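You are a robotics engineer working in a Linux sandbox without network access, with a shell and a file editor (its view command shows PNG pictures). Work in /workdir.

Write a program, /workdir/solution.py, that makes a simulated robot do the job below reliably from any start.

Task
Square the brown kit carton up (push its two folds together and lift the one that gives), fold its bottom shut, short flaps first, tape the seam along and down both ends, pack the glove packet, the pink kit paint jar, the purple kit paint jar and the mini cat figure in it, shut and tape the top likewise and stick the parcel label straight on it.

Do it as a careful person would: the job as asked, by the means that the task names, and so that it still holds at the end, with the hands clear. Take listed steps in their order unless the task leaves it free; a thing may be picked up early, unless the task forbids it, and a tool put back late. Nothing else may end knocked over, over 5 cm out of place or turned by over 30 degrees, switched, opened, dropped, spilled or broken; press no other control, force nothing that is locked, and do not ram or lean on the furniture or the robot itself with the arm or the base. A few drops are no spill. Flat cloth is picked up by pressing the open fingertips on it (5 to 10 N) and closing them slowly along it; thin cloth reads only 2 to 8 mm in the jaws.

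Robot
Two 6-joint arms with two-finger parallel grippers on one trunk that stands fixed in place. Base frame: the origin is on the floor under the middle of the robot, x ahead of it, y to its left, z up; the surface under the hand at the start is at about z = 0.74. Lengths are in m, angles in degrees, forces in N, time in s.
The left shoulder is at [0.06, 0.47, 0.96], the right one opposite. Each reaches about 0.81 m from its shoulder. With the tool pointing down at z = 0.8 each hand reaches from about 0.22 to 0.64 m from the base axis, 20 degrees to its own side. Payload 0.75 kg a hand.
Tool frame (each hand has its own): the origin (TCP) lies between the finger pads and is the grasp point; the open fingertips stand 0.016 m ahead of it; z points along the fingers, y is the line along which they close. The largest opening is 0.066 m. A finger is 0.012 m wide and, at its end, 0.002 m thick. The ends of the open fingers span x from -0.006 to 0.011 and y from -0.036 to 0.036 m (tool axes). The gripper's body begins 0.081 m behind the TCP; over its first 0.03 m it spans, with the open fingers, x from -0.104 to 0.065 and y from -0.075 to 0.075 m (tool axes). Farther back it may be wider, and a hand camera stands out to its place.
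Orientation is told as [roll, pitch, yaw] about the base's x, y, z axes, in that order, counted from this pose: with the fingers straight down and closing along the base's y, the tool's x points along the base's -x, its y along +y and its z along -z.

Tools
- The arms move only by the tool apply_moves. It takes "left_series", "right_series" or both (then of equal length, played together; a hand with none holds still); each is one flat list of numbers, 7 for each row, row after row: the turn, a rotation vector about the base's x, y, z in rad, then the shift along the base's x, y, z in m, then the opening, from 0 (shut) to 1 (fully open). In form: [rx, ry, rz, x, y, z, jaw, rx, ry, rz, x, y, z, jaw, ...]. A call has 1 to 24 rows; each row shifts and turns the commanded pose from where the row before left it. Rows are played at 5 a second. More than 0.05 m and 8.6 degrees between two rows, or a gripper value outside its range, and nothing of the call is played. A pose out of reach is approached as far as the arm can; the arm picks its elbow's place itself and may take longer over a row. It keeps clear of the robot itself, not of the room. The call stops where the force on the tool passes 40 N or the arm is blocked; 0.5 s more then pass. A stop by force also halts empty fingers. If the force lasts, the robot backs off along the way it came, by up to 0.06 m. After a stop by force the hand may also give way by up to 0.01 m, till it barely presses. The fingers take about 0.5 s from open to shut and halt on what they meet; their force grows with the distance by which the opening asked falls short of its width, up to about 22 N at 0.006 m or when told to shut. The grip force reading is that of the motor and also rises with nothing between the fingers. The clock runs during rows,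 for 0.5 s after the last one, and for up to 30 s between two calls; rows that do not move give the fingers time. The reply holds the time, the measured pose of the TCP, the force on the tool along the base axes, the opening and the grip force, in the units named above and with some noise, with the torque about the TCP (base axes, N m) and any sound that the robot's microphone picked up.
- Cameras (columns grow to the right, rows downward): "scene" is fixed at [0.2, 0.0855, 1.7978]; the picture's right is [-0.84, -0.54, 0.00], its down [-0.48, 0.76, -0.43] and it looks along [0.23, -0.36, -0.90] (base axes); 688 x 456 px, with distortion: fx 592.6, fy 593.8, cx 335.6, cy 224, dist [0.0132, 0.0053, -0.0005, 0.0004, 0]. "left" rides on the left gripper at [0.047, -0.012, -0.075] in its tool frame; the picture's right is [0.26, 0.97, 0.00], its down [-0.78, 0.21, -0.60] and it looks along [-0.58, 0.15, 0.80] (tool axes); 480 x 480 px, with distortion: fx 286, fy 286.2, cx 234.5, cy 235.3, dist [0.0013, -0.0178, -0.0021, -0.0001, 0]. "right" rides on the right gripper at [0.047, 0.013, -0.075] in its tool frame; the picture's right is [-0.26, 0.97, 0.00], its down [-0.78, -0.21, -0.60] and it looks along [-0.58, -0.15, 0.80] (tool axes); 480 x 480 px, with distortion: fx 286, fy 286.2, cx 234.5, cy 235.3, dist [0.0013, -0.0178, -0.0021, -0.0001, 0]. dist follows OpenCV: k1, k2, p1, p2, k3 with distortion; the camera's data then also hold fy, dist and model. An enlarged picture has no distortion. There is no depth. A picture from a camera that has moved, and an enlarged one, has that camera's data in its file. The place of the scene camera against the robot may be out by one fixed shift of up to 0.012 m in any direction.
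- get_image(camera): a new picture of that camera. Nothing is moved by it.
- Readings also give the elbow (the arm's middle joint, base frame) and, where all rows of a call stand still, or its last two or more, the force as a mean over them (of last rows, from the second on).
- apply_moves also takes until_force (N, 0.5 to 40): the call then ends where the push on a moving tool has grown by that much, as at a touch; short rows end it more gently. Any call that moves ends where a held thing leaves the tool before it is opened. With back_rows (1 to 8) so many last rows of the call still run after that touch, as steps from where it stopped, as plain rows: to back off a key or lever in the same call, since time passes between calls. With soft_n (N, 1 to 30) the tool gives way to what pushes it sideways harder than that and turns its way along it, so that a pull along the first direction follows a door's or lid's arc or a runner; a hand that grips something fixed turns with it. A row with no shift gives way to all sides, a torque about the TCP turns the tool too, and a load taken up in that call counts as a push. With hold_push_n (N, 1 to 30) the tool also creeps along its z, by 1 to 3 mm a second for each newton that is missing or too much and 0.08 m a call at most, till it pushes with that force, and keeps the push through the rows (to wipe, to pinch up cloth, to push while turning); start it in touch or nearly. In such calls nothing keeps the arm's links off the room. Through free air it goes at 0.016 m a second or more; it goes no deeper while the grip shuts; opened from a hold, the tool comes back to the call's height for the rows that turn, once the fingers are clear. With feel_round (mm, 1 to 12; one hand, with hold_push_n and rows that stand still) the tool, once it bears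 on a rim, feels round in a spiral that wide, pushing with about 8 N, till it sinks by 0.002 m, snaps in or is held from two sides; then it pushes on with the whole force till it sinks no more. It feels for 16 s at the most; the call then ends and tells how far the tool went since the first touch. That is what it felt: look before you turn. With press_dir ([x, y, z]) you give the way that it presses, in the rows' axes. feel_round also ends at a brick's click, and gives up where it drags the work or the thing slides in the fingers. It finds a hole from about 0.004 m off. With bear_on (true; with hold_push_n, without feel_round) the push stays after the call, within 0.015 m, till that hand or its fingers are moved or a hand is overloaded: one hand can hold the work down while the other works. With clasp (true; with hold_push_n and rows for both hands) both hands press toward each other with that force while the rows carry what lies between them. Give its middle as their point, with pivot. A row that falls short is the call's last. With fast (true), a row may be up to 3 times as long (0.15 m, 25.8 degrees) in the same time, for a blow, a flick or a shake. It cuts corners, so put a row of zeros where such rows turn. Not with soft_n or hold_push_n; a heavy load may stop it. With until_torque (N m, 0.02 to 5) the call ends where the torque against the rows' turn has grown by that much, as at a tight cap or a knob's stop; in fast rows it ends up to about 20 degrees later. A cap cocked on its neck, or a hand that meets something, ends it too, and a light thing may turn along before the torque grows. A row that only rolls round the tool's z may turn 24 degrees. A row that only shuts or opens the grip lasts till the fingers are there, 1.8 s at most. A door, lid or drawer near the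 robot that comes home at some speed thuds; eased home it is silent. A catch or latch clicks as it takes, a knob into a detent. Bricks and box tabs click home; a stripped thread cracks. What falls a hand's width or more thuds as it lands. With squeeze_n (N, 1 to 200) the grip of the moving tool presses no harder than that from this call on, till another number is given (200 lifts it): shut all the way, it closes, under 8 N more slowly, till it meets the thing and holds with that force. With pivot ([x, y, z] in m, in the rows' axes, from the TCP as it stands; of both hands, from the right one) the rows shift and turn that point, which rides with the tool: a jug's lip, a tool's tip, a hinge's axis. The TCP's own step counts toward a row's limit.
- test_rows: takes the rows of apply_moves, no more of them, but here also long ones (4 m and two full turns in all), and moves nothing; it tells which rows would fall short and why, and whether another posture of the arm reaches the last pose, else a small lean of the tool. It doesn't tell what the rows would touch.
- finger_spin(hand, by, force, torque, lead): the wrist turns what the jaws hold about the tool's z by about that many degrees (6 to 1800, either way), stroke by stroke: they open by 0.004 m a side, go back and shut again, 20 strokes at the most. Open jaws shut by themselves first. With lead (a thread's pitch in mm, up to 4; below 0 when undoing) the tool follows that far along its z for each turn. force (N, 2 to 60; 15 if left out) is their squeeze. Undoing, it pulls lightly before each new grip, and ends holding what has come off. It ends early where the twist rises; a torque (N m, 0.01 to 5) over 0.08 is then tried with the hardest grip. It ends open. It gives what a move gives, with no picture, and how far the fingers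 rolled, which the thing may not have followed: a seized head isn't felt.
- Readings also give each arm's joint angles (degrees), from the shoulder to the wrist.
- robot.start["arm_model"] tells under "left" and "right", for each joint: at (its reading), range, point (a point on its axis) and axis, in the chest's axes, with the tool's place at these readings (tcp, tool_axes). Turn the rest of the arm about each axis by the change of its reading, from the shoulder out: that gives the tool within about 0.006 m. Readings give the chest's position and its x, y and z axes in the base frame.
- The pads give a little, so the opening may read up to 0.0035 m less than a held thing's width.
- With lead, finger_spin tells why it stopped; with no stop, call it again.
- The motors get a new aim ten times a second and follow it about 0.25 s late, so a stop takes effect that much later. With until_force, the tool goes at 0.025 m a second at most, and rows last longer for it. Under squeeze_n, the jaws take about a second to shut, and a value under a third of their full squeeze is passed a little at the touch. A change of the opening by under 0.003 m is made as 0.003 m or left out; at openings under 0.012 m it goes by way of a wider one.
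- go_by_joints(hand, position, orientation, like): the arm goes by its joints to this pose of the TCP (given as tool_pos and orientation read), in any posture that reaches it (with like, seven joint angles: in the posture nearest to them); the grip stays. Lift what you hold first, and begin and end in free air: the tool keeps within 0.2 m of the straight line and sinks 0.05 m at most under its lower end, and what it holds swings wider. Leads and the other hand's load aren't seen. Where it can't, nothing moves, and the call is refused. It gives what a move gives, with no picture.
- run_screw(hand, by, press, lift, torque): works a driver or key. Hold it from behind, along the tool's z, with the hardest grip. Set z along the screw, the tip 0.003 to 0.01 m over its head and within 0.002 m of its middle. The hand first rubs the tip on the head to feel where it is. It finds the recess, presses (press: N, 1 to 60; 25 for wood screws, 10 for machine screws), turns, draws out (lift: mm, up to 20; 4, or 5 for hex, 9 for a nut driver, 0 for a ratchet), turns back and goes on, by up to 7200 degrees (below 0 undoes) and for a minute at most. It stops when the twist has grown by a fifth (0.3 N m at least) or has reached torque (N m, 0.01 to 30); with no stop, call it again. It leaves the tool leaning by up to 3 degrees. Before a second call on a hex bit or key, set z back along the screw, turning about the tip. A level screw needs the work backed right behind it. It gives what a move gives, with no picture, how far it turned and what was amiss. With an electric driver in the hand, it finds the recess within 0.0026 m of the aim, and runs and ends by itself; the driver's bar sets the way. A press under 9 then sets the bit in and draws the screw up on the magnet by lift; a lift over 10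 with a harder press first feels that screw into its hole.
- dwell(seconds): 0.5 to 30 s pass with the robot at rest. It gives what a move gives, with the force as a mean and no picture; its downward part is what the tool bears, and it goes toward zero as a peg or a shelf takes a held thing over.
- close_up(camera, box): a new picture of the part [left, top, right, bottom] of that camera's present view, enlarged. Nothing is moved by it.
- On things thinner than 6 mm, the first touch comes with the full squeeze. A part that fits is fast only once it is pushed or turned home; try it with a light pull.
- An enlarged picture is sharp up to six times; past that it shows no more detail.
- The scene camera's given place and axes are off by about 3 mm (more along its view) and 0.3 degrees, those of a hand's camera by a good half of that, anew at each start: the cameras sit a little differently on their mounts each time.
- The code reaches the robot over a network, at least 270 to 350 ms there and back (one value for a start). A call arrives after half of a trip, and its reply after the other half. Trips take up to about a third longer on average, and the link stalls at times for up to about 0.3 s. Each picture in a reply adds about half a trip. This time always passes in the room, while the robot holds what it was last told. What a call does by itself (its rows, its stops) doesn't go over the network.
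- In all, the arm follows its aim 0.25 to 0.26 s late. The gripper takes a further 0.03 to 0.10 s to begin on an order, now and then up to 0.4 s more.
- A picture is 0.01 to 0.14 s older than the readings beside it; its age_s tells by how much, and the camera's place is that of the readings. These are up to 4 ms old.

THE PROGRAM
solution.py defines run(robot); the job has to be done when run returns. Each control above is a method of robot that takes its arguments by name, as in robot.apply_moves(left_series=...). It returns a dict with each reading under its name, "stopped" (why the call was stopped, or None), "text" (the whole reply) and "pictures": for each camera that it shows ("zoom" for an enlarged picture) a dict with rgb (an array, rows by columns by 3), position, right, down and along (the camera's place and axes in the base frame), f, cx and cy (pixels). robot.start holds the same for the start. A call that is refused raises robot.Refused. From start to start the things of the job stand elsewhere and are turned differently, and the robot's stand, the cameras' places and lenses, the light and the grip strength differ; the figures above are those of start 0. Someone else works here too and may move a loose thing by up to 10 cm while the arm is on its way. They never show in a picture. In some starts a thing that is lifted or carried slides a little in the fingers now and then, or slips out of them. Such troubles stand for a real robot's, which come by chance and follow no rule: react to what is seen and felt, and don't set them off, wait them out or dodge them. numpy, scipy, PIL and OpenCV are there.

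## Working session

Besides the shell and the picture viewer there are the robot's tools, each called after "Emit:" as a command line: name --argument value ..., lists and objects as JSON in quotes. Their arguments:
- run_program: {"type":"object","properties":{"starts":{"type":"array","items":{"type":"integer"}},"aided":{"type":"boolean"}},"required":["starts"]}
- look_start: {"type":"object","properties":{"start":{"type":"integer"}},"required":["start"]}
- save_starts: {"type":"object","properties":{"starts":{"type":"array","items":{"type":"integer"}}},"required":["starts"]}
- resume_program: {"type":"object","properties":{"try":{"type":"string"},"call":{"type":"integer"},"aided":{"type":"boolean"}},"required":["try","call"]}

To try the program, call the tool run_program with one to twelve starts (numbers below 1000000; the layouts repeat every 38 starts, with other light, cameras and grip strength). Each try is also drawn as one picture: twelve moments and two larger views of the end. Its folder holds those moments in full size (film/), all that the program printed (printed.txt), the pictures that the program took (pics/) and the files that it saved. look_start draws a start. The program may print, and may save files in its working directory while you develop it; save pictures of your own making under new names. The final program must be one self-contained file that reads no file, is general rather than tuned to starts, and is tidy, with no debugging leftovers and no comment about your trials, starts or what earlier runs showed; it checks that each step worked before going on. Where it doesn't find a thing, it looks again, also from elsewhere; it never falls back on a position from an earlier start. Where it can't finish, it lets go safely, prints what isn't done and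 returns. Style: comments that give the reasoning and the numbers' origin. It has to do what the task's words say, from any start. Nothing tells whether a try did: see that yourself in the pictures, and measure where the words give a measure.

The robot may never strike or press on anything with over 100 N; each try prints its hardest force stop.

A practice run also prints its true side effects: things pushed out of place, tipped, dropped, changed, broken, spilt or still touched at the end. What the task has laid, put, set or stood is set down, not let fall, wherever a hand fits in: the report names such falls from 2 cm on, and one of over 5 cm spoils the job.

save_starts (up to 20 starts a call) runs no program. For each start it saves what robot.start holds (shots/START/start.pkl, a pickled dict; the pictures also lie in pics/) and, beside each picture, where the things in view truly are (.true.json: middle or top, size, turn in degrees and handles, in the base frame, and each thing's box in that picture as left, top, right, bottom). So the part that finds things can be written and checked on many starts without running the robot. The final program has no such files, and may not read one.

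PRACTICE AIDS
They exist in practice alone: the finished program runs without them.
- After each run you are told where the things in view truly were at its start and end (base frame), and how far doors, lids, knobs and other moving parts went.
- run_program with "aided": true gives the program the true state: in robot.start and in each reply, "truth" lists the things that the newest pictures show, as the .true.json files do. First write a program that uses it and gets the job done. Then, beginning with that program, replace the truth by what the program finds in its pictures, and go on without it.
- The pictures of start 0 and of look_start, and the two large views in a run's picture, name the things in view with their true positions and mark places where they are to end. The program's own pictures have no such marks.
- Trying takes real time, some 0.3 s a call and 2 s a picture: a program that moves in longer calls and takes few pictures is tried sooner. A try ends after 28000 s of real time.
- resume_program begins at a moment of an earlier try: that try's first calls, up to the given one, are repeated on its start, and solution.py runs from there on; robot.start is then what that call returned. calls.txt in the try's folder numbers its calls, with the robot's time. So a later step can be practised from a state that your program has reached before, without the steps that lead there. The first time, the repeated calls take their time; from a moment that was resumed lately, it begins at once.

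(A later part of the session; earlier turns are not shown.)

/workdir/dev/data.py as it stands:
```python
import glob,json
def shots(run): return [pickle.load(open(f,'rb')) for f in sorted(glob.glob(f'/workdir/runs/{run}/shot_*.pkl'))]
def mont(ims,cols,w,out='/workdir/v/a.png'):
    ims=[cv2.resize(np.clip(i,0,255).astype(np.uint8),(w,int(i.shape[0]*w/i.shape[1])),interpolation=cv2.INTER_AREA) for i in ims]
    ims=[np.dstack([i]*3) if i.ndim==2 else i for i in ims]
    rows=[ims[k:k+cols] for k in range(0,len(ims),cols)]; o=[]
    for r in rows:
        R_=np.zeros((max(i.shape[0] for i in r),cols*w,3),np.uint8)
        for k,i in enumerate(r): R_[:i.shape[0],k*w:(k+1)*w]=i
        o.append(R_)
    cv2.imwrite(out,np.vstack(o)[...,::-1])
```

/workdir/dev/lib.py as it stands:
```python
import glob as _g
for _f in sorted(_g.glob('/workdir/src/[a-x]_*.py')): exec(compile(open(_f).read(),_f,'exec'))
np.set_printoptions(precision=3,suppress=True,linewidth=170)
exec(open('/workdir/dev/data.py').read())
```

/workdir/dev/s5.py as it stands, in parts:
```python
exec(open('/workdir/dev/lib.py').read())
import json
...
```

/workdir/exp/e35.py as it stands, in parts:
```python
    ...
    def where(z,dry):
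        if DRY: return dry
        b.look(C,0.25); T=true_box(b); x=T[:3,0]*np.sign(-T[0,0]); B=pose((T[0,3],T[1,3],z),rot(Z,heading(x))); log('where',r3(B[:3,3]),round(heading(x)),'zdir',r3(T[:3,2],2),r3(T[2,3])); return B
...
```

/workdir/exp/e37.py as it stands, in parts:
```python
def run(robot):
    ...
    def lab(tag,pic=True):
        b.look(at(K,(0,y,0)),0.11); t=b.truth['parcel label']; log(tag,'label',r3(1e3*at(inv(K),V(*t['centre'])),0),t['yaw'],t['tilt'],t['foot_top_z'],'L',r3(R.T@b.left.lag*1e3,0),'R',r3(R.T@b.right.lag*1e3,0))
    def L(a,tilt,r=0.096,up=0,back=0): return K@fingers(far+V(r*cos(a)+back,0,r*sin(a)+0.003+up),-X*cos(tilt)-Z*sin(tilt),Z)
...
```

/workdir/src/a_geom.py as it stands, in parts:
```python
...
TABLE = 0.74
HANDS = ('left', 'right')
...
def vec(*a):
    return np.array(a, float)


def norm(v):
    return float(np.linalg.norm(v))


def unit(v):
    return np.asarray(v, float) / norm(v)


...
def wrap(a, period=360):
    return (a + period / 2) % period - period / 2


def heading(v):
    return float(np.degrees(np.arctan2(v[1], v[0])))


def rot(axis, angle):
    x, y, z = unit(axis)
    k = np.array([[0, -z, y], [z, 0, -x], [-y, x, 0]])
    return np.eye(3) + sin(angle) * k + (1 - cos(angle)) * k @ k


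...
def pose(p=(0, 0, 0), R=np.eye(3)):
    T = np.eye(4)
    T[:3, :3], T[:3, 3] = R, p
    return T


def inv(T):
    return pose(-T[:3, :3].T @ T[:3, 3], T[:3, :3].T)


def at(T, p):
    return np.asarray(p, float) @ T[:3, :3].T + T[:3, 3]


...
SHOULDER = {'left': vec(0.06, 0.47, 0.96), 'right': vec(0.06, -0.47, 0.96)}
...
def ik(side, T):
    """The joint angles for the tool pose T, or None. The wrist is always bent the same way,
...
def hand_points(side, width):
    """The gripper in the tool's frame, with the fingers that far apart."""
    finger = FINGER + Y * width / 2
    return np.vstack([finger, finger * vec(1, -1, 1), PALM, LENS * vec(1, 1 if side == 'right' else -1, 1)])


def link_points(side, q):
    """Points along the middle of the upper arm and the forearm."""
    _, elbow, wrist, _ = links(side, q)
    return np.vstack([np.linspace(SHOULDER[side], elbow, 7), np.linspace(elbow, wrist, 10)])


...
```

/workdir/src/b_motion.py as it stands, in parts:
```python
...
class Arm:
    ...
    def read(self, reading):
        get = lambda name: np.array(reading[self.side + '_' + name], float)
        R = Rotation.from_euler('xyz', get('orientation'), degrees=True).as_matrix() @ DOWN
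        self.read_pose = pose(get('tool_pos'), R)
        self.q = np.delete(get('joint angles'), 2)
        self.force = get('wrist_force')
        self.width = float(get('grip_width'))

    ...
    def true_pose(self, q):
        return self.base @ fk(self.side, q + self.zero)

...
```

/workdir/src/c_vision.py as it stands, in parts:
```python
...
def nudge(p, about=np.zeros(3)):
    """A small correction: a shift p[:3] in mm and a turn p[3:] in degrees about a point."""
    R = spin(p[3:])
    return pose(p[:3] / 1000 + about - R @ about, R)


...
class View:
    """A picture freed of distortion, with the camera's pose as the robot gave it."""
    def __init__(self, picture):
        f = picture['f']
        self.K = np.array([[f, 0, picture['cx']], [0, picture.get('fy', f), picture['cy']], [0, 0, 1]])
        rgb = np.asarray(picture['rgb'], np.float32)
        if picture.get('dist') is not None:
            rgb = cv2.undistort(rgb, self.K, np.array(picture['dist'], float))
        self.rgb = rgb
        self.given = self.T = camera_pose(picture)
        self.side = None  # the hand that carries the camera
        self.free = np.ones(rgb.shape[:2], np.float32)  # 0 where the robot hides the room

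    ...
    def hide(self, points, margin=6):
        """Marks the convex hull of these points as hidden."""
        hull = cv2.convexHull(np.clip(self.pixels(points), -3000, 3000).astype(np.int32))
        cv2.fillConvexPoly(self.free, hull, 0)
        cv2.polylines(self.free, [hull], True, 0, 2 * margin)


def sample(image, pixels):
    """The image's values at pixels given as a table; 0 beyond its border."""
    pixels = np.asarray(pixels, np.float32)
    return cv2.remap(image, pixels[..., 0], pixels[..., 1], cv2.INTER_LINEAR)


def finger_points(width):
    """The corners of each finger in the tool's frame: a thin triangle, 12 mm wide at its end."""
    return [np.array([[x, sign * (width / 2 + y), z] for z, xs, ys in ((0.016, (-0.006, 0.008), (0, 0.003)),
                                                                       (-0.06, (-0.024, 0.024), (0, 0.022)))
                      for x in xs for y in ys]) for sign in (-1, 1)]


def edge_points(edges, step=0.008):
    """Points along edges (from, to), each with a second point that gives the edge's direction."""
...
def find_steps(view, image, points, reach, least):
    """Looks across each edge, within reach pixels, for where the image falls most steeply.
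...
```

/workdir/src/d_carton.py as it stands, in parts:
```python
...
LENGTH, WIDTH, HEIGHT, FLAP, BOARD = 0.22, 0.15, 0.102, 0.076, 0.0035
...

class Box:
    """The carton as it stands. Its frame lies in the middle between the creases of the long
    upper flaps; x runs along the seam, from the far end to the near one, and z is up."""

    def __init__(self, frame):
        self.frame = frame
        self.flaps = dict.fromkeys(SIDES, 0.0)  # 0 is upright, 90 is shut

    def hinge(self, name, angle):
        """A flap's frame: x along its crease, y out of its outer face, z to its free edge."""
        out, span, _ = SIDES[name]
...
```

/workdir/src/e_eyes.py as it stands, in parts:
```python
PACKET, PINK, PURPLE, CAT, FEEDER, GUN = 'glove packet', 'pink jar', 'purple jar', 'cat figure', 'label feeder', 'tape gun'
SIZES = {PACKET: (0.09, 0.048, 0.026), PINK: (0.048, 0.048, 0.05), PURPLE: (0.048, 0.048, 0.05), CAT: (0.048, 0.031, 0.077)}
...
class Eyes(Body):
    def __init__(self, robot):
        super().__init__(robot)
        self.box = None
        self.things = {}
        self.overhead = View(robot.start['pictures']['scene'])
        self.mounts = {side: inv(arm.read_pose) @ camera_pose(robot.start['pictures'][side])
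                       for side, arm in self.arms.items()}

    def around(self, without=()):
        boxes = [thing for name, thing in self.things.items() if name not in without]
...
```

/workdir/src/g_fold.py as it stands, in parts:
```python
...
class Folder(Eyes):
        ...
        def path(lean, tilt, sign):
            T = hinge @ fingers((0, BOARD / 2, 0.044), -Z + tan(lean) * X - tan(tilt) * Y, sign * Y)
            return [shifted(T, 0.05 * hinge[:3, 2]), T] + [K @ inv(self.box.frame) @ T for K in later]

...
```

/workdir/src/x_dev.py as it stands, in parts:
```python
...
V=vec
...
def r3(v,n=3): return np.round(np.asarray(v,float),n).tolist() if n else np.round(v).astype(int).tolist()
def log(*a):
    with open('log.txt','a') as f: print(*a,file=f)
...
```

View /workdir/v/a.png

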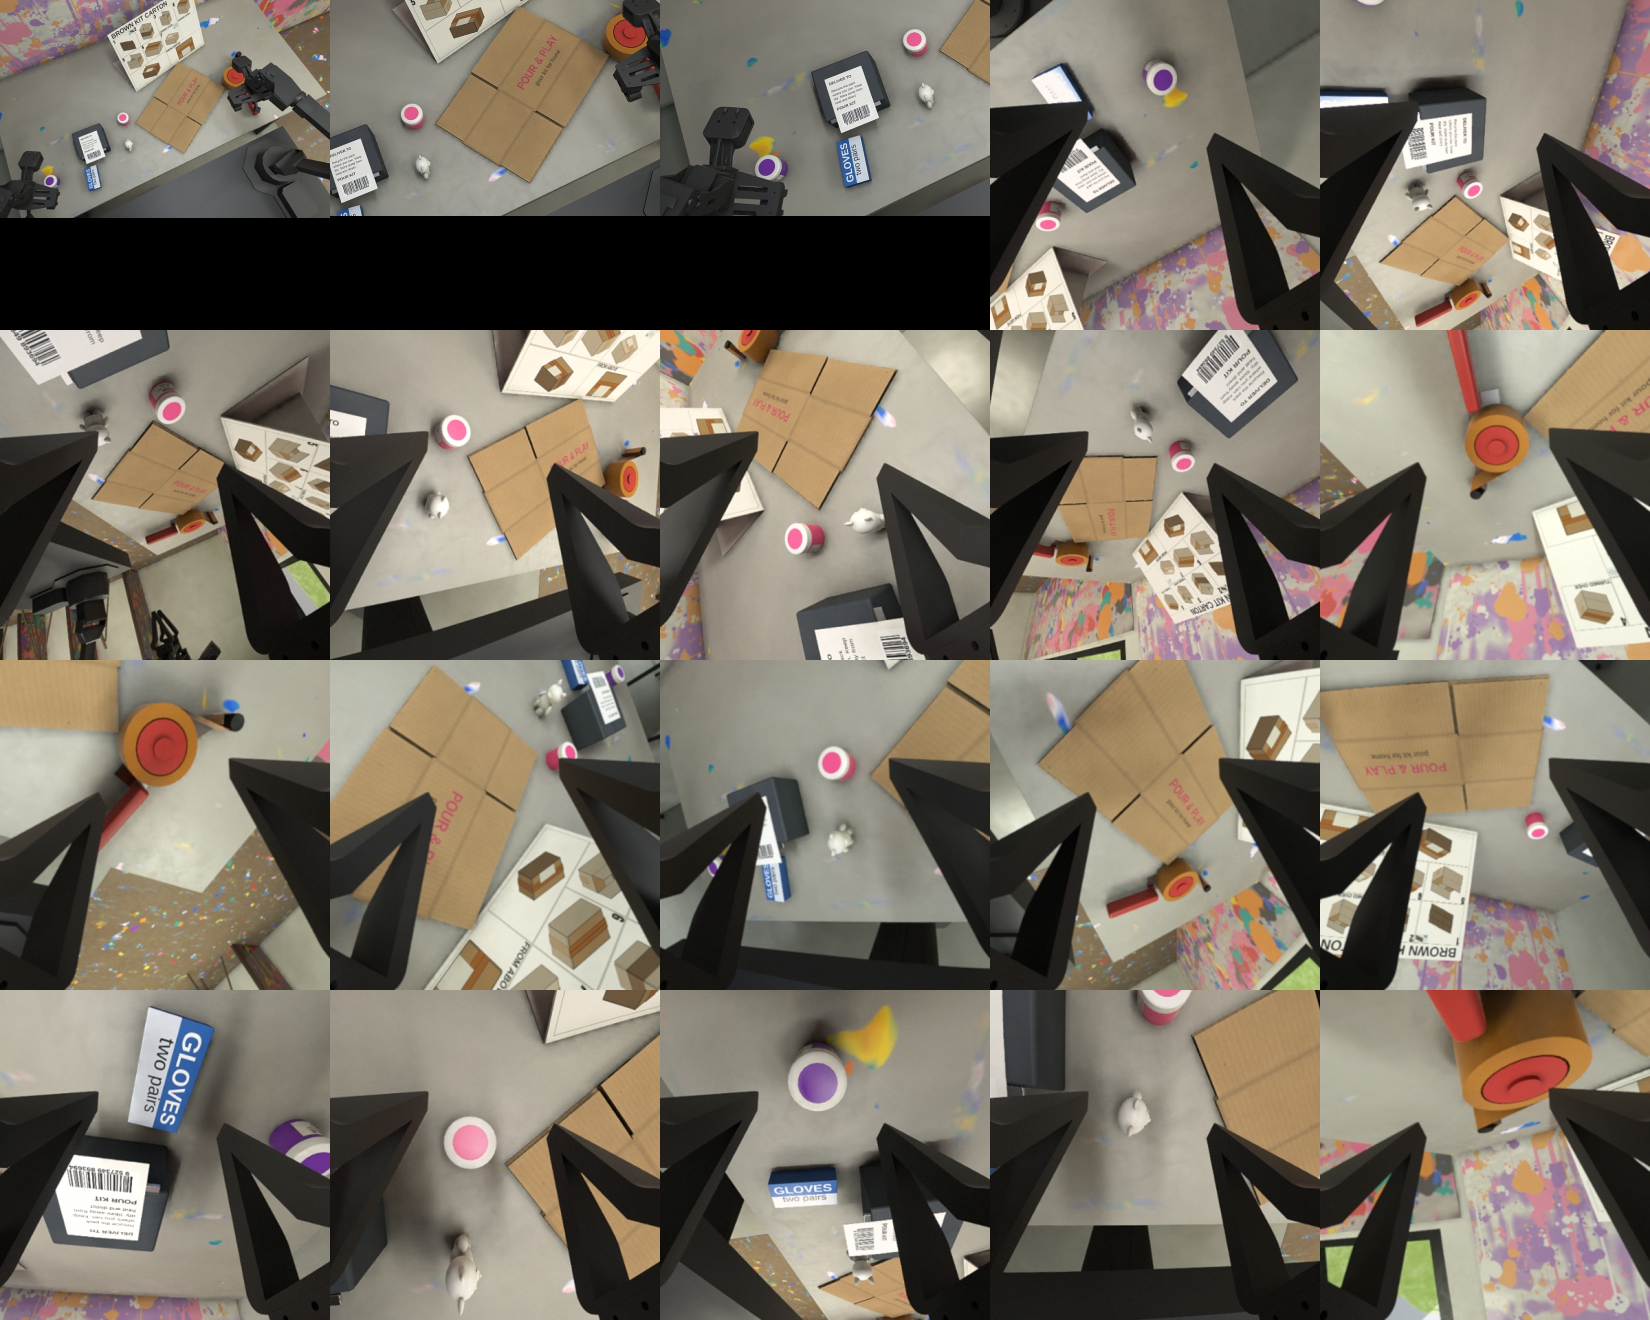

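```bash
cd /workdir; python3 - <<'E'
s=open('src/c_vision.py').read()
s=s.replace('''        self.side = None  # the hand that carries the camera
''','''        self.side = self.q = None  # the hand that carries the camera, and its arm's joint angles
''')
s=s.replace('''

def sample(image''','''
    def hide_balls(self, points, radius):
        depths = at(inv(self.T), points)[:, 2]
        for pixel, depth in zip(np.clip(self.pixels(points), -3000, 3000).astype(int).tolist(), depths):
            if depth > radius + 0.01:
                cv2.circle(self.free, pixel, int(self.K[0, 0] * radius / depth) + 1, 0, -1)

    def look_up(self, image, points):
        """The image's values at these points, and how well each is seen, from 0 to 1."""
        pixels = self.pixels(points)
        return sample(image, pixels), sample(self.free, pixels)

    def balance(self):
        """Gives the colours as logarithms, relative to the grey table: brightness, red against
        green and blue against green. That takes out each camera's exposure and colour cast."""
        logs = np.log(cv2.GaussianBlur(self.rgb, (0, 0), 0.7) + 6) @ np.float32([[1 / 3, 1, 0], [1 / 3, -1, -1], [1 / 3, 0, 1]])
        values, seen = self.look_up(logs, grid(TABLE)[::2, ::2])
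        values = values[seen > 0.99] if (seen > 0.99).sum() > 50 else logs.reshape(-1, 3)
        grey = values[(np.abs(values[:, 1] - 0.02) < 0.16) & (np.abs(values[:, 2] + 0.06) < 0.16) & (values[:, 0] > 3.9)]
        self.colours = logs - np.median(grey if len(grey) > 20 else values, 0)


def grid(z):
    """Points 4 mm apart on a level over the table, as far as the hands reach."""
    x, y = np.meshgrid(np.arange(0.2, 0.76, 0.004), np.arange(-0.84, 0.5, 0.004), indexing='ij')
    return np.stack([x, y, np.full_like(x, z)], -1)


def sample(image''')
open('src/c_vision.py','w').write(s)
E
cat >> dev/data.py <<'E'
def load(run):
    """Eyes with the views of a survey run, the truth, the shots"""
    start=int(run.split('start')[1]); st=pickle.load(open(f'/workdir/shots/{start}/start.pkl','rb')) if start<38 else None
    class R: pass
    R.start=st; b=Eyes(R); S=shots(run); T={}
    for s in S:
        for t in s['truth'] or []: T[t['name']+(str(t['centre']) if 'jar' in t['name'] else '')]=t
    def view(s):
        for h in HANDS: b.arms[h].q=s['q'][h]; b.arms[h].width=s['w'][h]
        v=b.view(s['pic'],s['cam'] if s['cam'] in HANDS else None); v.tag=s['tag']; return v
    return b,view,S,T
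RUNS=[os.path.basename(d) for d in sorted(glob.glob('/workdir/runs/079_*'),key=lambda d:int(d.split('start')[1]))]
E
sed -i 's/^import glob,json/import glob,json,os,time/' dev/data.py
python3 - <<'E'
s=open('/workdir/src/e_eyes.py').read()
s=s.replace("""        self.mounts = {""","""        self.overhead_fix = np.eye(4)
        self.mounts = {""")
s=s.replace("""                       for side, arm in self.arms.items()}
""","""                       for side, arm in self.arms.items()}
        self.mount_fix = dict.fromkeys(HANDS, np.eye(4))
""")
s+='''
    def view(self, picture, side=None):
        """A picture with its camera's corrected pose, and with the robot masked out."""
        view = View(picture)
        if side:
            q = ik(side, view.given @ inv(self.mounts[side]))
            view.side, view.q = side, self.arms[side].q if q is None else q
        self.place_camera(view)
        for arm in self.arms.values():
            if arm.side == side:
                for finger in finger_points(arm.width):
                    view.hide(at(arm.true_pose(view.q), finger), 8)
            else:
                view.hide_balls(at(arm.tcp, hand_points(arm.side, arm.width)[::3]), 0.016)
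                view.hide_balls(np.vstack([link_points(arm.side, arm.q + arm.zero), SHOULDER[arm.side] - 0.06 * Z]), 0.055)
        view.balance()
        return view

    def place_camera(self, view):
        side = view.side
        view.T = (self.arms[side].true_pose(view.q) @ self.mounts[side] @ self.mount_fix[side] if side
                  else self.overhead_fix @ view.given)
'''
open('/workdir/src/e_eyes.py','w').write(s)
E
cat > /tmp/t.py <<'E'
exec(open('/workdir/dev/lib.py').read())
# colours of known places in the scene zooms and hand views
rows={}
for run in RUNS:
    b,view,S,T=load(run)
    for s in S[1:3]:
        v=view(s)
        def put(k,p):
            c,w=v.look_up(v.colours,np.array([p]))
            if w.min()>0.99: rows.setdefault(k,[]).append(np.median(c[0],0))
        J=[t for k,t in T.items() if 'jar' in k]
        for t in J: put('jar',[V(*t['centre'])+(0,0,.025)])
        t=T['brown kit carton left wall']; put('carton',V(*t['centre'])+np.random.default_rng(0).normal(size=(20,3))*(.02,.02,0))
        if 'label feeder' in T:
            t=T['parcel label']; F=pose(t['centre'],rot(Z,t['yaw'])); put('label',at(F,np.random.default_rng(0).normal(size=(20,3))*(.015,.02,0))); put('feeder',at(F,[(.05,.03,0),(-.05,.03,0),(0,.07,0)]))
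for k,r in rows.items():
    r=np.array(r)
    if k=='jar': print(k,np.round(r[np.argsort(r[:,1])][::2],2).tolist())
    else: print(k,r.mean(0),r.std(0),r.min(0),r.max(0))
E
python3 /tmp/t.py
```

```text
carton [-0.136  0.183 -0.259] [0.079 0.007 0.005] [-0.208  0.166 -0.267] [ 0.045  0.191 -0.248]
jar [[0.30000001192092896, 0.1899999976158142, 0.44999998807907104], [-0.05000000074505806, 0.27000001072883606, 0.5600000023841858], [-0.23000000417232513, 0.44999998807907104, 0.8199999928474426], [-0.25999999046325684, 0.5099999904632568, 0.8799999952316284], [-0.33000001311302185, 0.5699999928474426, 0.9599999785423279], [-0.03999999910593033, 0.699999988079071, 0.3700000047683716], [-0.3199999928474426, 0.7099999785423279, 1.1200000047683716], [0.05999999865889549, 0.75, 0.38999998569488525], [0.12999999523162842, 0.8600000143051147, 0.46000000834465027], [0.0, 0.8700000047683716, 0.47999998927116394], [-0.11999999731779099, 0.9100000262260437, 0.47999998927116394], [0.18000000715255737, 0.9200000166893005, 0.49000000953674316], [-0.05999999865889549, 0.9300000071525574, 0.49000000953674316], [0.09000000357627869, 0.9800000190734863, 0.550000011920929]]
label [ 0.453 -0.014  0.05 ] [0.088 0.004 0.004] [ 0.325 -0.02   0.041] [ 0.587 -0.008  0.058]
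feeder [-0.659 -0.066  0.122] [0.08  0.005 0.01 ] [-0.812 -0.074  0.102] [-0.568 -0.058  0.142]
```

```bash
cd /workdir; cat >> src/c_vision.py <<'E'
# Hue (the angle of blue against red, both taken against green), its tolerance, and the
# strength from which it counts in full; measured on the things themselves.
HUES = {'brown': (-55, 22, 0.27), 'pink': (28, 14, 0.35), 'purple': (61, 14, 0.35), 'blue': (145, 22, 0.45),
        'red': (-3, 12, 0.6), 'orange': (-56, 18, 0.75)}


def tint(view, name):
    """How much each pixel is of that colour, from 0 to 1."""
    if name not in view.tints:
        light, red, blue = np.moveaxis(view.colours, -1, 0)
        strength = np.hypot(red, blue)
        if name == 'white':
            image = np.clip((light - 0.08) / 0.22, 0, 1) * np.clip(2 - strength / 0.11, 0, 1)
        elif name == 'dark':
            image = np.clip((-0.25 - light) / 0.3, 0, 1) * np.clip(2 - strength / 0.25, 0, 1)
        else:
            hue, tolerance, full = HUES[name]
            off = wrap(np.degrees(np.arctan2(blue, red)) - hue) / tolerance
            image = np.clip((strength / full - 0.2) / 0.8, 0, 1) * np.exp(-off ** 4) * np.clip((light + 1.6) / 0.5, 0, 1)
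        view.tints[name] = image.astype(np.float32)
    return view.tints[name]


# A pattern is a list of level patches: (colour, weight, points in the thing's frame).


def rectangle(x0, x1, y0, y1, z, step=0.003):
    xs, ys = (a + (b - a) * (np.arange(n) + 0.5) / n
              for a, b, n in ((a, b, int((b - a) / step) + 1) for a, b in ((x0, x1), (y0, y1))))
    return np.array([(x, y, z) for x in xs for y in ys])


def border(x0, x1, y0, y1, z, width, step=0.003):
    """A band round a rectangle, or within its edge if the width is negative."""
    grow, shrink = max(width, 0), max(-width, 0)
    a0, a1, b0, b1 = x0 - grow, x1 + grow, y0 - grow, y1 + grow
    x0, x1, y0, y1 = x0 + shrink, x1 - shrink, y0 + shrink, y1 - shrink
    return np.vstack([rectangle(*part, z, step) for part in
                      ((a0, x0, b0, b1), (x1, a1, b0, b1), (x0, x1, b0, y0), (x0, x1, y1, b1))])


def ring(inner, outer, z, step=0.0015):
    points = rectangle(-outer, outer, -outer, outer, z, step)
    radius = np.hypot(points[:, 0], points[:, 1])
    return points[(radius >= inner) & (radius < outer)]


def likeness(views, pattern, T):
    """How well the pictures show the pattern at T, up to about 1, and what share of it they see."""
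    total, least = 0, 1
    for colour, weight, points in pattern:
        looks = np.array([view.look_up(tint(view, colour), at(T, points)[None]) for view in views])[:, :, 0]
        seen = looks[:, 1].sum(0)
        total += weight * (looks[:, 0] * looks[:, 1]).sum() / (seen.sum() + 0.02 * len(points))
        least = min(least, np.minimum(seen, 1).mean())
    return total, least


def climb(score, steps, rounds=5):
    """The best offsets near 0 for a score, by trying steps that are halved in each round."""
    p, best = np.zeros(len(steps)), score(np.zeros(len(steps)))
    for step in np.outer(0.5 ** np.arange(rounds), steps):
        for _ in range(8):
            before = best
            for change in np.vstack([np.diag(step), -np.diag(step)]):
                trial = score(p + change)
                if trial > best:
                    p, best = p + change, trial
            if best == before:
                break
    return p


def slid(T, p):
    """T moved on the table by p[:2] and turned about its own upright axis by p[2]."""
    return pose(T[:3, 3] + vec(p[0], p[1], 0), rot(Z, p[2]) @ T[:3, :3])


def refine(views, pattern, T):
    turn = np.degrees(0.004 / max(np.abs(points[:, :2]).max() for _, _, points in pattern))
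    return slid(T, climb(lambda p: likeness(views, pattern, slid(T, p))[0], (0.004, 0.004, turn)))


def search(views, pattern, height, yaws, allowed):
    """The pose, among the allowed points of the grid, at which the pattern shows best. Paint
    splashes and prints fall apart here, since the views agree only at a patch's true height."""
    plans = []
    for colour, _, points in pattern:
        looks = np.array([view.look_up(tint(view, colour), grid(height + points[0, 2])) for view in views])
        plans.append(((looks[:, 0] * looks[:, 1]).sum(0) / (looks[:, 1].sum(0) + 0.3)).astype(np.float32))
    best = -np.inf, None
    for yaw in yaws:
        score = 0
        for plan, (_, weight, points) in zip(plans, pattern):
            cells = np.round((points @ rot(Z, yaw).T)[:, :2] / 0.004).astype(int)
            half = np.abs(cells).max()
            kernel = np.zeros((2 * half + 1,) * 2, np.float32)
            np.add.at(kernel, tuple((cells + half).T), weight / len(points))
            score = score + cv2.filter2D(plan, -1, kernel, borderType=cv2.BORDER_CONSTANT)
        score = np.where(allowed, score, -9)
        if score.max() > best[0]:
            best = score.max(), pose(grid(height).reshape(-1, 3)[score.argmax()], rot(Z, yaw))
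    return refine(views, pattern, best[1])


E
sed -i 's/^        self.free = np.ones(rgb.shape\[:2\], np.float32).*/&\n        self.colours, self.tints = None, {}/' src/c_vision.py
python3 - <<'E'
s=open('/workdir/src/d_carton.py').read()
s=s.replace('''

class Box:''','''
# The flat carton's frame lies on the table in the middle of the fold that gives way last, with x
# toward the other fold and y toward the top flaps. Its outline was fitted to close-ups.
FLAT_LENGTH, FLAT_HALF, FLAT_TOP = LENGTH + WIDTH, 0.1265, 0.0122
FLAT = [('brown', 0.5, rectangle(0.02, FLAT_LENGTH - 0.02, -0.105, 0.105, 0.01, 0.02)),
        ('brown', 0.5, border(0.002, FLAT_LENGTH - 0.002, -0.125, 0.125, 0.01, -0.012, 0.006)),
        ('brown', -0.6, border(0.002, FLAT_LENGTH - 0.002, -0.125, 0.125, 0.01, 0.012, 0.006))]


def flat_edges():
    """The edges of the four uppermost flaps; those on the short wall slope up to the slot."""
    edges = []
    for sign in (-1, 1):
        for x0, x1, half, z0, z1 in ((0.0033, WIDTH - 0.0033, 0.123, 0.007, FLAT_TOP),
                                     (WIDTH + 0.0033, FLAT_LENGTH - 0.0033, FLAT_HALF, FLAT_TOP, FLAT_TOP)):
            corners = [vec(x, sign * y, z) for x, y, z in ((x1, 0.057, z1), (x1, half, z1), (x0, half, z0), (x0, 0.057, z0))]
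            corners = corners[::sign]
            edges += zip(corners, corners[1:])
    return edge_points(edges)


class Box:''')
open('/workdir/src/d_carton.py','w').write(s)
s=open('/workdir/src/e_eyes.py').read()
s+='''
    def calibrate(self, views):
        """Fits the errors of the arms and cameras, so that all views agree on the flat carton's
        edges. The spreads are those that the robot's description gives, in degrees and mm."""
        arm_spread = [0.7, 0.4, 0.4, 2.5, 1.5, 2.5] + [3] * 3 + [0.15] * 3 + [1.5] * 3 + [0.2] * 3
        spread = vec(30, 30, 10, *[8] * 3, *[0.3] * 3, *arm_spread * 2)
        edges, first = flat_edges(), self.flat

        def adopt(p):
            self.flat = slid(first, p[:3] * (0.001, 0.001, 1))
            self.overhead_fix = nudge(p[3:9], self.overhead.given[:3, 3])
            for (side, arm), (zero, base, mount) in zip(self.arms.items(), p[9:].reshape(2, 3, 6)):
                arm.zero, arm.base, self.mount_fix[side] = zero, nudge(base, SHOULDER[side]), nudge(mount)
            for view in views:
                self.place_camera(view)

        def misses(p):
            adopt(p)
            points = at(self.flat, edges[:, 0])
            return [((view.pixels(points[found]) - pixels[found]) * normals[found]).sum(1)
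                    for view, (found, pixels, normals) in zip(views, steps)]

        def costs(p):
            # Edges that were mistaken for others weigh little; neighbours share their errors.
            miss, scale = np.concatenate(misses(p)), reach / 5
            return np.r_[np.sign(miss) * scale * np.sqrt(np.log1p((miss / scale) ** 2)) / 2, p / spread]

        p = np.zeros(len(spread))
        images = [tint(view, 'brown') * np.exp(np.minimum(view.colours[..., 0], 0)) for view in views]
        for reach in (40, 25, 12, 5, 3):
            adopt(p)
            steps = [find_steps(view, image, at(self.flat, edges), reach, 0.15) for view, image in zip(views, images)]
            p = least_squares(costs, p, x_scale=spread, max_nfev=6).x
        good = [(view.side, (np.abs(miss) < 1).sum()) for view, miss in zip(views, misses(p))]
        self.fit = p, misses(p), steps
        return all(sum(count for other, count in good if other == side) > 100 for side in HANDS)
'''
open('/workdir/src/e_eyes.py','w').write(s)
E
cat > dev/v1.py <<'E'
exec(open('/workdir/dev/lib.py').read())
import sys
def truth_flat(T):
    t=T['brown kit carton left wall']; e=rot(Z,T['brown kit carton inside']['yaw'])@X
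    c=V(*T['brown kit carton']['centre']) if 'brown kit carton' in T else V(*t['centre'])+0.035*e
    return pose(V(c[0],c[1],TABLE)-0.11*e,rot(Z,heading(e)))
def cal(run):
    b,view,S,T=load(run); t0=time.time()
    views=[view(s) for s in S if s['tag'] in ('zoom','survey')]; wide=view(S[0])
    G=grid(0); b.flat=search([wide]*4+views,FLAT,TABLE,range(-150,-29,5),G[...,0]<0.66); F0=b.flat; t1=time.time()
    ok=b.calibrate(views); F=truth_flat(T); p,M,steps=b.fit
    print(run,ok,r3(1e3*(F0-F)[:2,3],0),r3(1e3*(b.flat-F)[:2,3],0),round(wrap(heading(b.flat[:3,0])-heading(F[:3,0])),1),'sc',r3(p[3:6],0),'L',r3(p[9:15],1),'R',r3(p[27:33],1),round(t1-t0,1),round(time.time()-t1,1))
    print('    ',' '.join(f"{len(m)}:{np.median(np.abs(m)) if len(m) else 0:.2f}" for m in M))
    pickle.dump(dict(arms={h:dict(zero=b.arms[h].zero,base=b.arms[h].base) for h in HANDS},own=dict(flat=b.flat,overhead_fix=b.overhead_fix,mount_fix=b.mount_fix),gauge=b.flat@inv(F)),open(f'/workdir/runs/{run}/cal.pkl','wb'))
if __name__=='__main__':
    for run in RUNS: cal(run)
E
python3 dev/v1.py
```

```text
079_start1 True [-8, 8] [-8, 5] 1.0 sc [4, -3, -2] L [-0.5, 0.0, -0.0, 1.1, 2.4, -1.1] R [0.6, -0.0, 0.1, -0.2, 0.4, 1.1] 0.9 2.1
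     96:0.17 19:0.30 13:0.33 125:0.22 107:0.47 97:0.15 87:0.22 100:0.17 10:0.45 14:0.10 105:0.22 7:0.06 94:0.18 71:0.19
079_start4 True [-14, 13] [-3, -1] 0.4 sc [5, -6, 2] L [-0.1, -0.0, 0.0, 1.2, -0.8, 2.0] R [1.0, 0.1, -0.1, -3.3, 0.5, 0.7] 0.9 2.2
     117:0.16 35:0.26 10:0.66 128:0.15 123:0.23 107:0.21 94:0.09 89:0.13 9:0.24 10:0.10 109:0.18 28:0.30 108:0.09 100:0.11
079_start8 True [-6, 9] [0, -2] -0.1 sc [2, -3, 0] L [-0.2, -0.1, -0.0, 1.7, -1.5, -0.2] R [0.5, -0.0, 0.0, -2.6, 0.6, -1.5] 0.9 2.2
     107:0.18 14:0.27 0:0.00 135:0.16 120:0.21 86:0.28 117:0.15 81:0.12 20:0.32 18:0.55 99:0.30 15:0.39 104:0.21 88:0.10
079_start12 True [1, 13] [-7, 0] 0.3 sc [-9, -7, 10] L [-0.5, -0.2, -0.2, 2.1, 2.3, -4.7] R [0.0, 0.0, -0.0, 0.1, 2.4, -1.4] 1.0 2.2
     116:0.21 29:0.24 26:0.37 130:0.30 105:0.36 118:0.17 118:0.23 88:0.14 0:0.00 0:0.00 121:0.16 56:0.45 85:0.14 95:0.11
079_start15 True [-4, 6] [-2, 1] 0.2 sc [1, 0, 5] L [1.6, 0.3, 0.1, -4.3, -1.6, -1.2] R [0.8, 0.0, 0.0, -2.7, 0.3, -0.1] 0.9 2.1
     105:0.16 0:0.00 0:0.00 131:0.28 108:0.31 84:0.16 77:0.16 75:0.10 12:0.23 24:0.08 88:0.28 8:0.34 81:0.14 77:0.15
079_start16 True [-9, 5] [-7, 1] 0.5 sc [1, -1, 5] L [0.9, 0.2, -0.1, -2.4, 1.1, -4.5] R [0.9, 0.1, 0.1, -2.6, 1.5, 0.5] 1.0 2.1
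     114:0.23 32:0.21 7:0.16 126:0.20 97:0.14 77:0.32 92:0.15 74:0.08 7:0.22 0:0.00 72:0.22 66:0.29 59:0.09 94:0.15
079_start21 True [0, -7] [-1, -3] -0.3 sc [1, 8, -2] L [0.0, 0.1, -0.1, 0.5, -0.4, 3.0] R [0.5, 0.2, 0.0, -2.1, 0.2, 2.1] 0.9 2.1
     110:0.19 17:0.65 1:1.38 129:0.24 114:0.19 102:0.30 96:0.32 116:0.16 12:0.29 5:1.01 86:0.18 34:0.25 93:0.15 106:0.12
079_start24 True [-7, 3] [-4, -1] -0.2 sc [1, -2, 4] L [0.8, 0.1, -0.1, -0.7, -1.6, -0.6] R [0.8, 0.1, 0.0, -2.9, 1.1, -1.6] 0.9 2.1
     94:0.19 13:0.45 0:0.00 122:0.26 131:0.30 94:0.11 91:0.16 86:0.10 13:0.23 20:0.12 79:0.24 11:0.56 93:0.08 82:0.14
079_start29 True [2, -7] [1, 0] -0.5 sc [-2, 7, 0] L [0.4, 0.1, 0.2, -0.9, -1.1, 1.1] R [-0.5, 0.1, 0.0, 0.9, 0.8, 4.1] 0.9 2.1
     117:0.16 23:0.23 0:0.00 127:0.20 97:0.17 92:0.31 106:0.28 92:0.19 21:0.09 22:0.09 113:0.30 22:0.44 98:0.37 93:0.16
079_start30 True [-8, 8] [2, 3] -0.4 sc [0, -2, 5] L [0.4, 0.0, -0.2, -1.7, 0.1, 0.3] R [0.5, -0.0, -0.2, -0.7, -0.5, -1.1] 0.8 2.2
     134:0.20 11:0.37 0:0.00 123:0.19 117:0.28 87:0.15 82:0.25 76:0.10 19:0.28 22:0.15 64:0.30 6:1.17 85:0.11 66:0.13
079_start32 True [-1, -11] [-2, 1] 0.5 sc [-4, 3, 3] L [0.6, 0.1, 0.0, -2.6, 0.6, -1.7] R [0.2, 0.0, -0.0, -0.2, 0.3, 4.0] 0.9 2.2
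     119:0.24 11:0.05 37:0.30 132:0.22 103:0.28 97:0.20 76:0.30 134:0.24 46:0.32 31:0.20 80:0.19 4:2.13 77:0.23 61:0.23
079_start35 True [2, 4] [-4, 6] 0.6 sc [-4, -2, 6] L [0.4, 0.3, -0.2, -2.8, 2.3, 3.1] R [-0.6, -0.0, -0.1, 3.7, -0.6, 3.1] 0.8 2.3
     103:0.24 40:0.29 12:0.18 124:0.41 103:0.17 117:0.17 90:0.27 88:0.31 1:2.02 0:0.00 119:0.20 49:0.34 74:0.28 101:0.27
```

```bash
cd /workdir; cat >> dev/data.py <<'E'
def calibrated(run):
    b,view,S,T=load(run); c=pickle.load(open(f'/workdir/runs/{run}/cal.pkl','rb'))
    for h in HANDS: b.arms[h].__dict__.update(c['arms'][h])
    b.__dict__.update(c['own']); F={}
    for k,t in T.items():
        if 'centre' in t and 'yaw' in t: F[k]=c['gauge']@pose(t['centre'],rot(Z,t['yaw']))
    return b,[view(s) for s in S],F
def rect(v,K,z,half,n=160,im=None):
    a=np.linspace(-half,half,n); x,y=np.meshgrid(a,-a); P_=at(K,np.stack([x,y,0*x+z],-1)); c,w=v.look_up(v.rgb if im is None else im,P_)
    return c*(0.4+0.6*(w[...,None] if c.ndim==3 else w)),w.mean()
E
cat > /tmp/t.py <<'E'
exec(open('/workdir/dev/lib.py').read())
ims=[]
for run in ('079_start4','079_start21','079_start32'):
    b,W,F=calibrated(run)
    for k,z,half in (('glove packet',0.013,0.06),('parcel label',0,0.1),('red tape gun',0.025,0.2)):
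        c=[(rect(v,F[k],z,half,200),v) for v in W]; c=[(i,unit(v.T[:3,3]-F[k][:3,3])[2]) for (i,w),v in c if w>0.7]
        i=max(c,key=lambda c:c[1])[0].copy(); i[100,::4]=i[::4,100]=(0,255,0); ims.append(i)
    k='mini cat figure'
    c=[(rect(v,F[k],0.02,0.05,200),v) for v in W]; c=[(i,unit(v.T[:3,3]-F[k][:3,3])[2]) for (i,w),v in c if w>0.9]
    c=sorted(c,key=lambda c:-c[1]); c=[c[j] for j in np.linspace(0,len(c)-1,5).astype(int)]
    for i,_ in c: i[100,::4]=i[::4,100]=(0,255,0); ims.append(i)
mont(ims,8,200)
E
python3 /tmp/t.py
```

```text
(no output)
```

View /workdir/v/a.png

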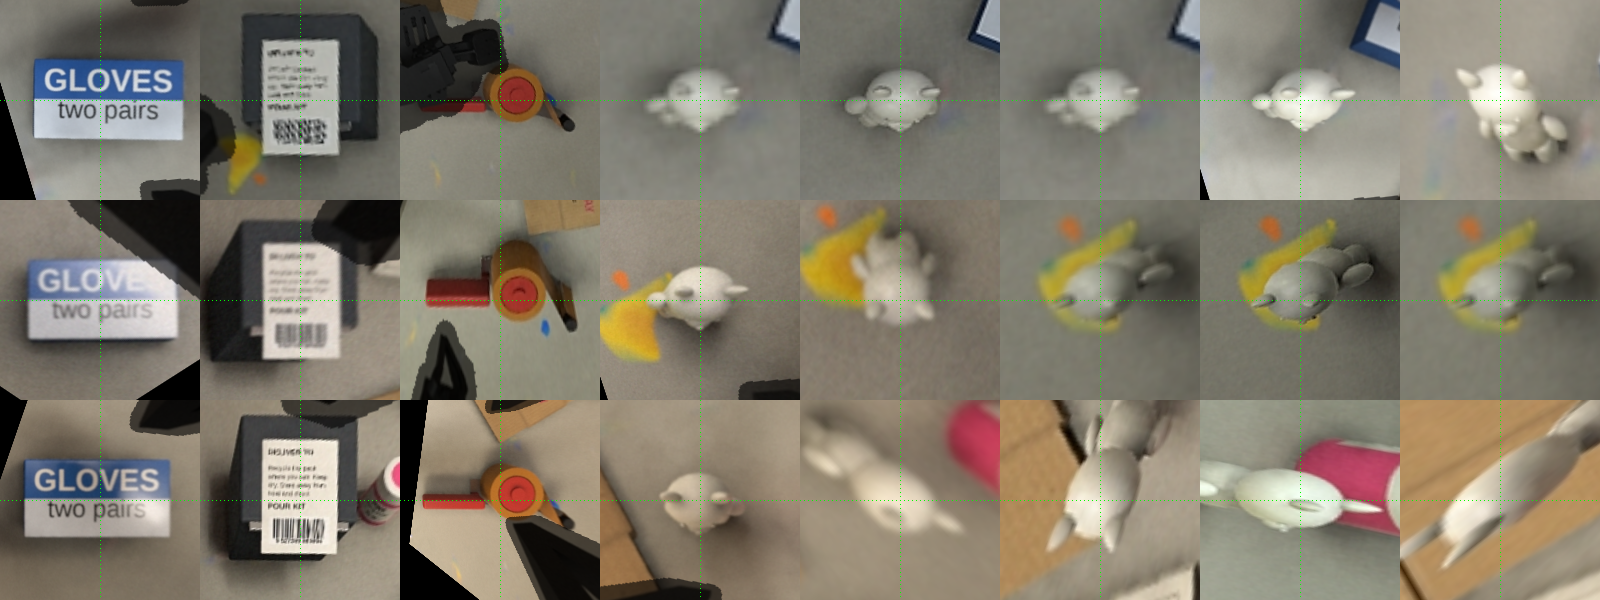

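```bash
cd /workdir; cat > /tmp/t.py <<'E'
exec(open('/workdir/dev/lib.py').read())
C=[]
for run in RUNS:
    b,W,F=calibrated(run); K=F['mini cat figure']
    for v in W:
        d=at(inv(K),v.T[:3,3]); r=norm(d); d=d/r
        right=unit(np.cross(Z,d)); up=np.cross(d,right)
        i,w=rect(v,K@pose(R=np.column_stack([right,up,d])),0,0.05,200)
        if w>0.97 and v.K[0,0]/r>900:
            i=i.copy(); i=(i-i.mean())*40/i.std()+128; i[::20,::20]=(255,0,0); i[100,::4]=i[::4,100]=(0,255,0)
            el=np.degrees(np.arcsin(d[2])); cv2.putText(i,f'{heading(d):.0f} {el:.0f}',(2,14),0,0.5,(255,255,0)); C.append((el,heading(d),i,v.K[0,0]/r))
C.sort(key=lambda c:c[0]); print(len(C)); low=sorted(C[:16],key=lambda c:c[1])
mont([c[2] for c in low],8,200)
E
python3 /tmp/t.py
```

```text
21
```

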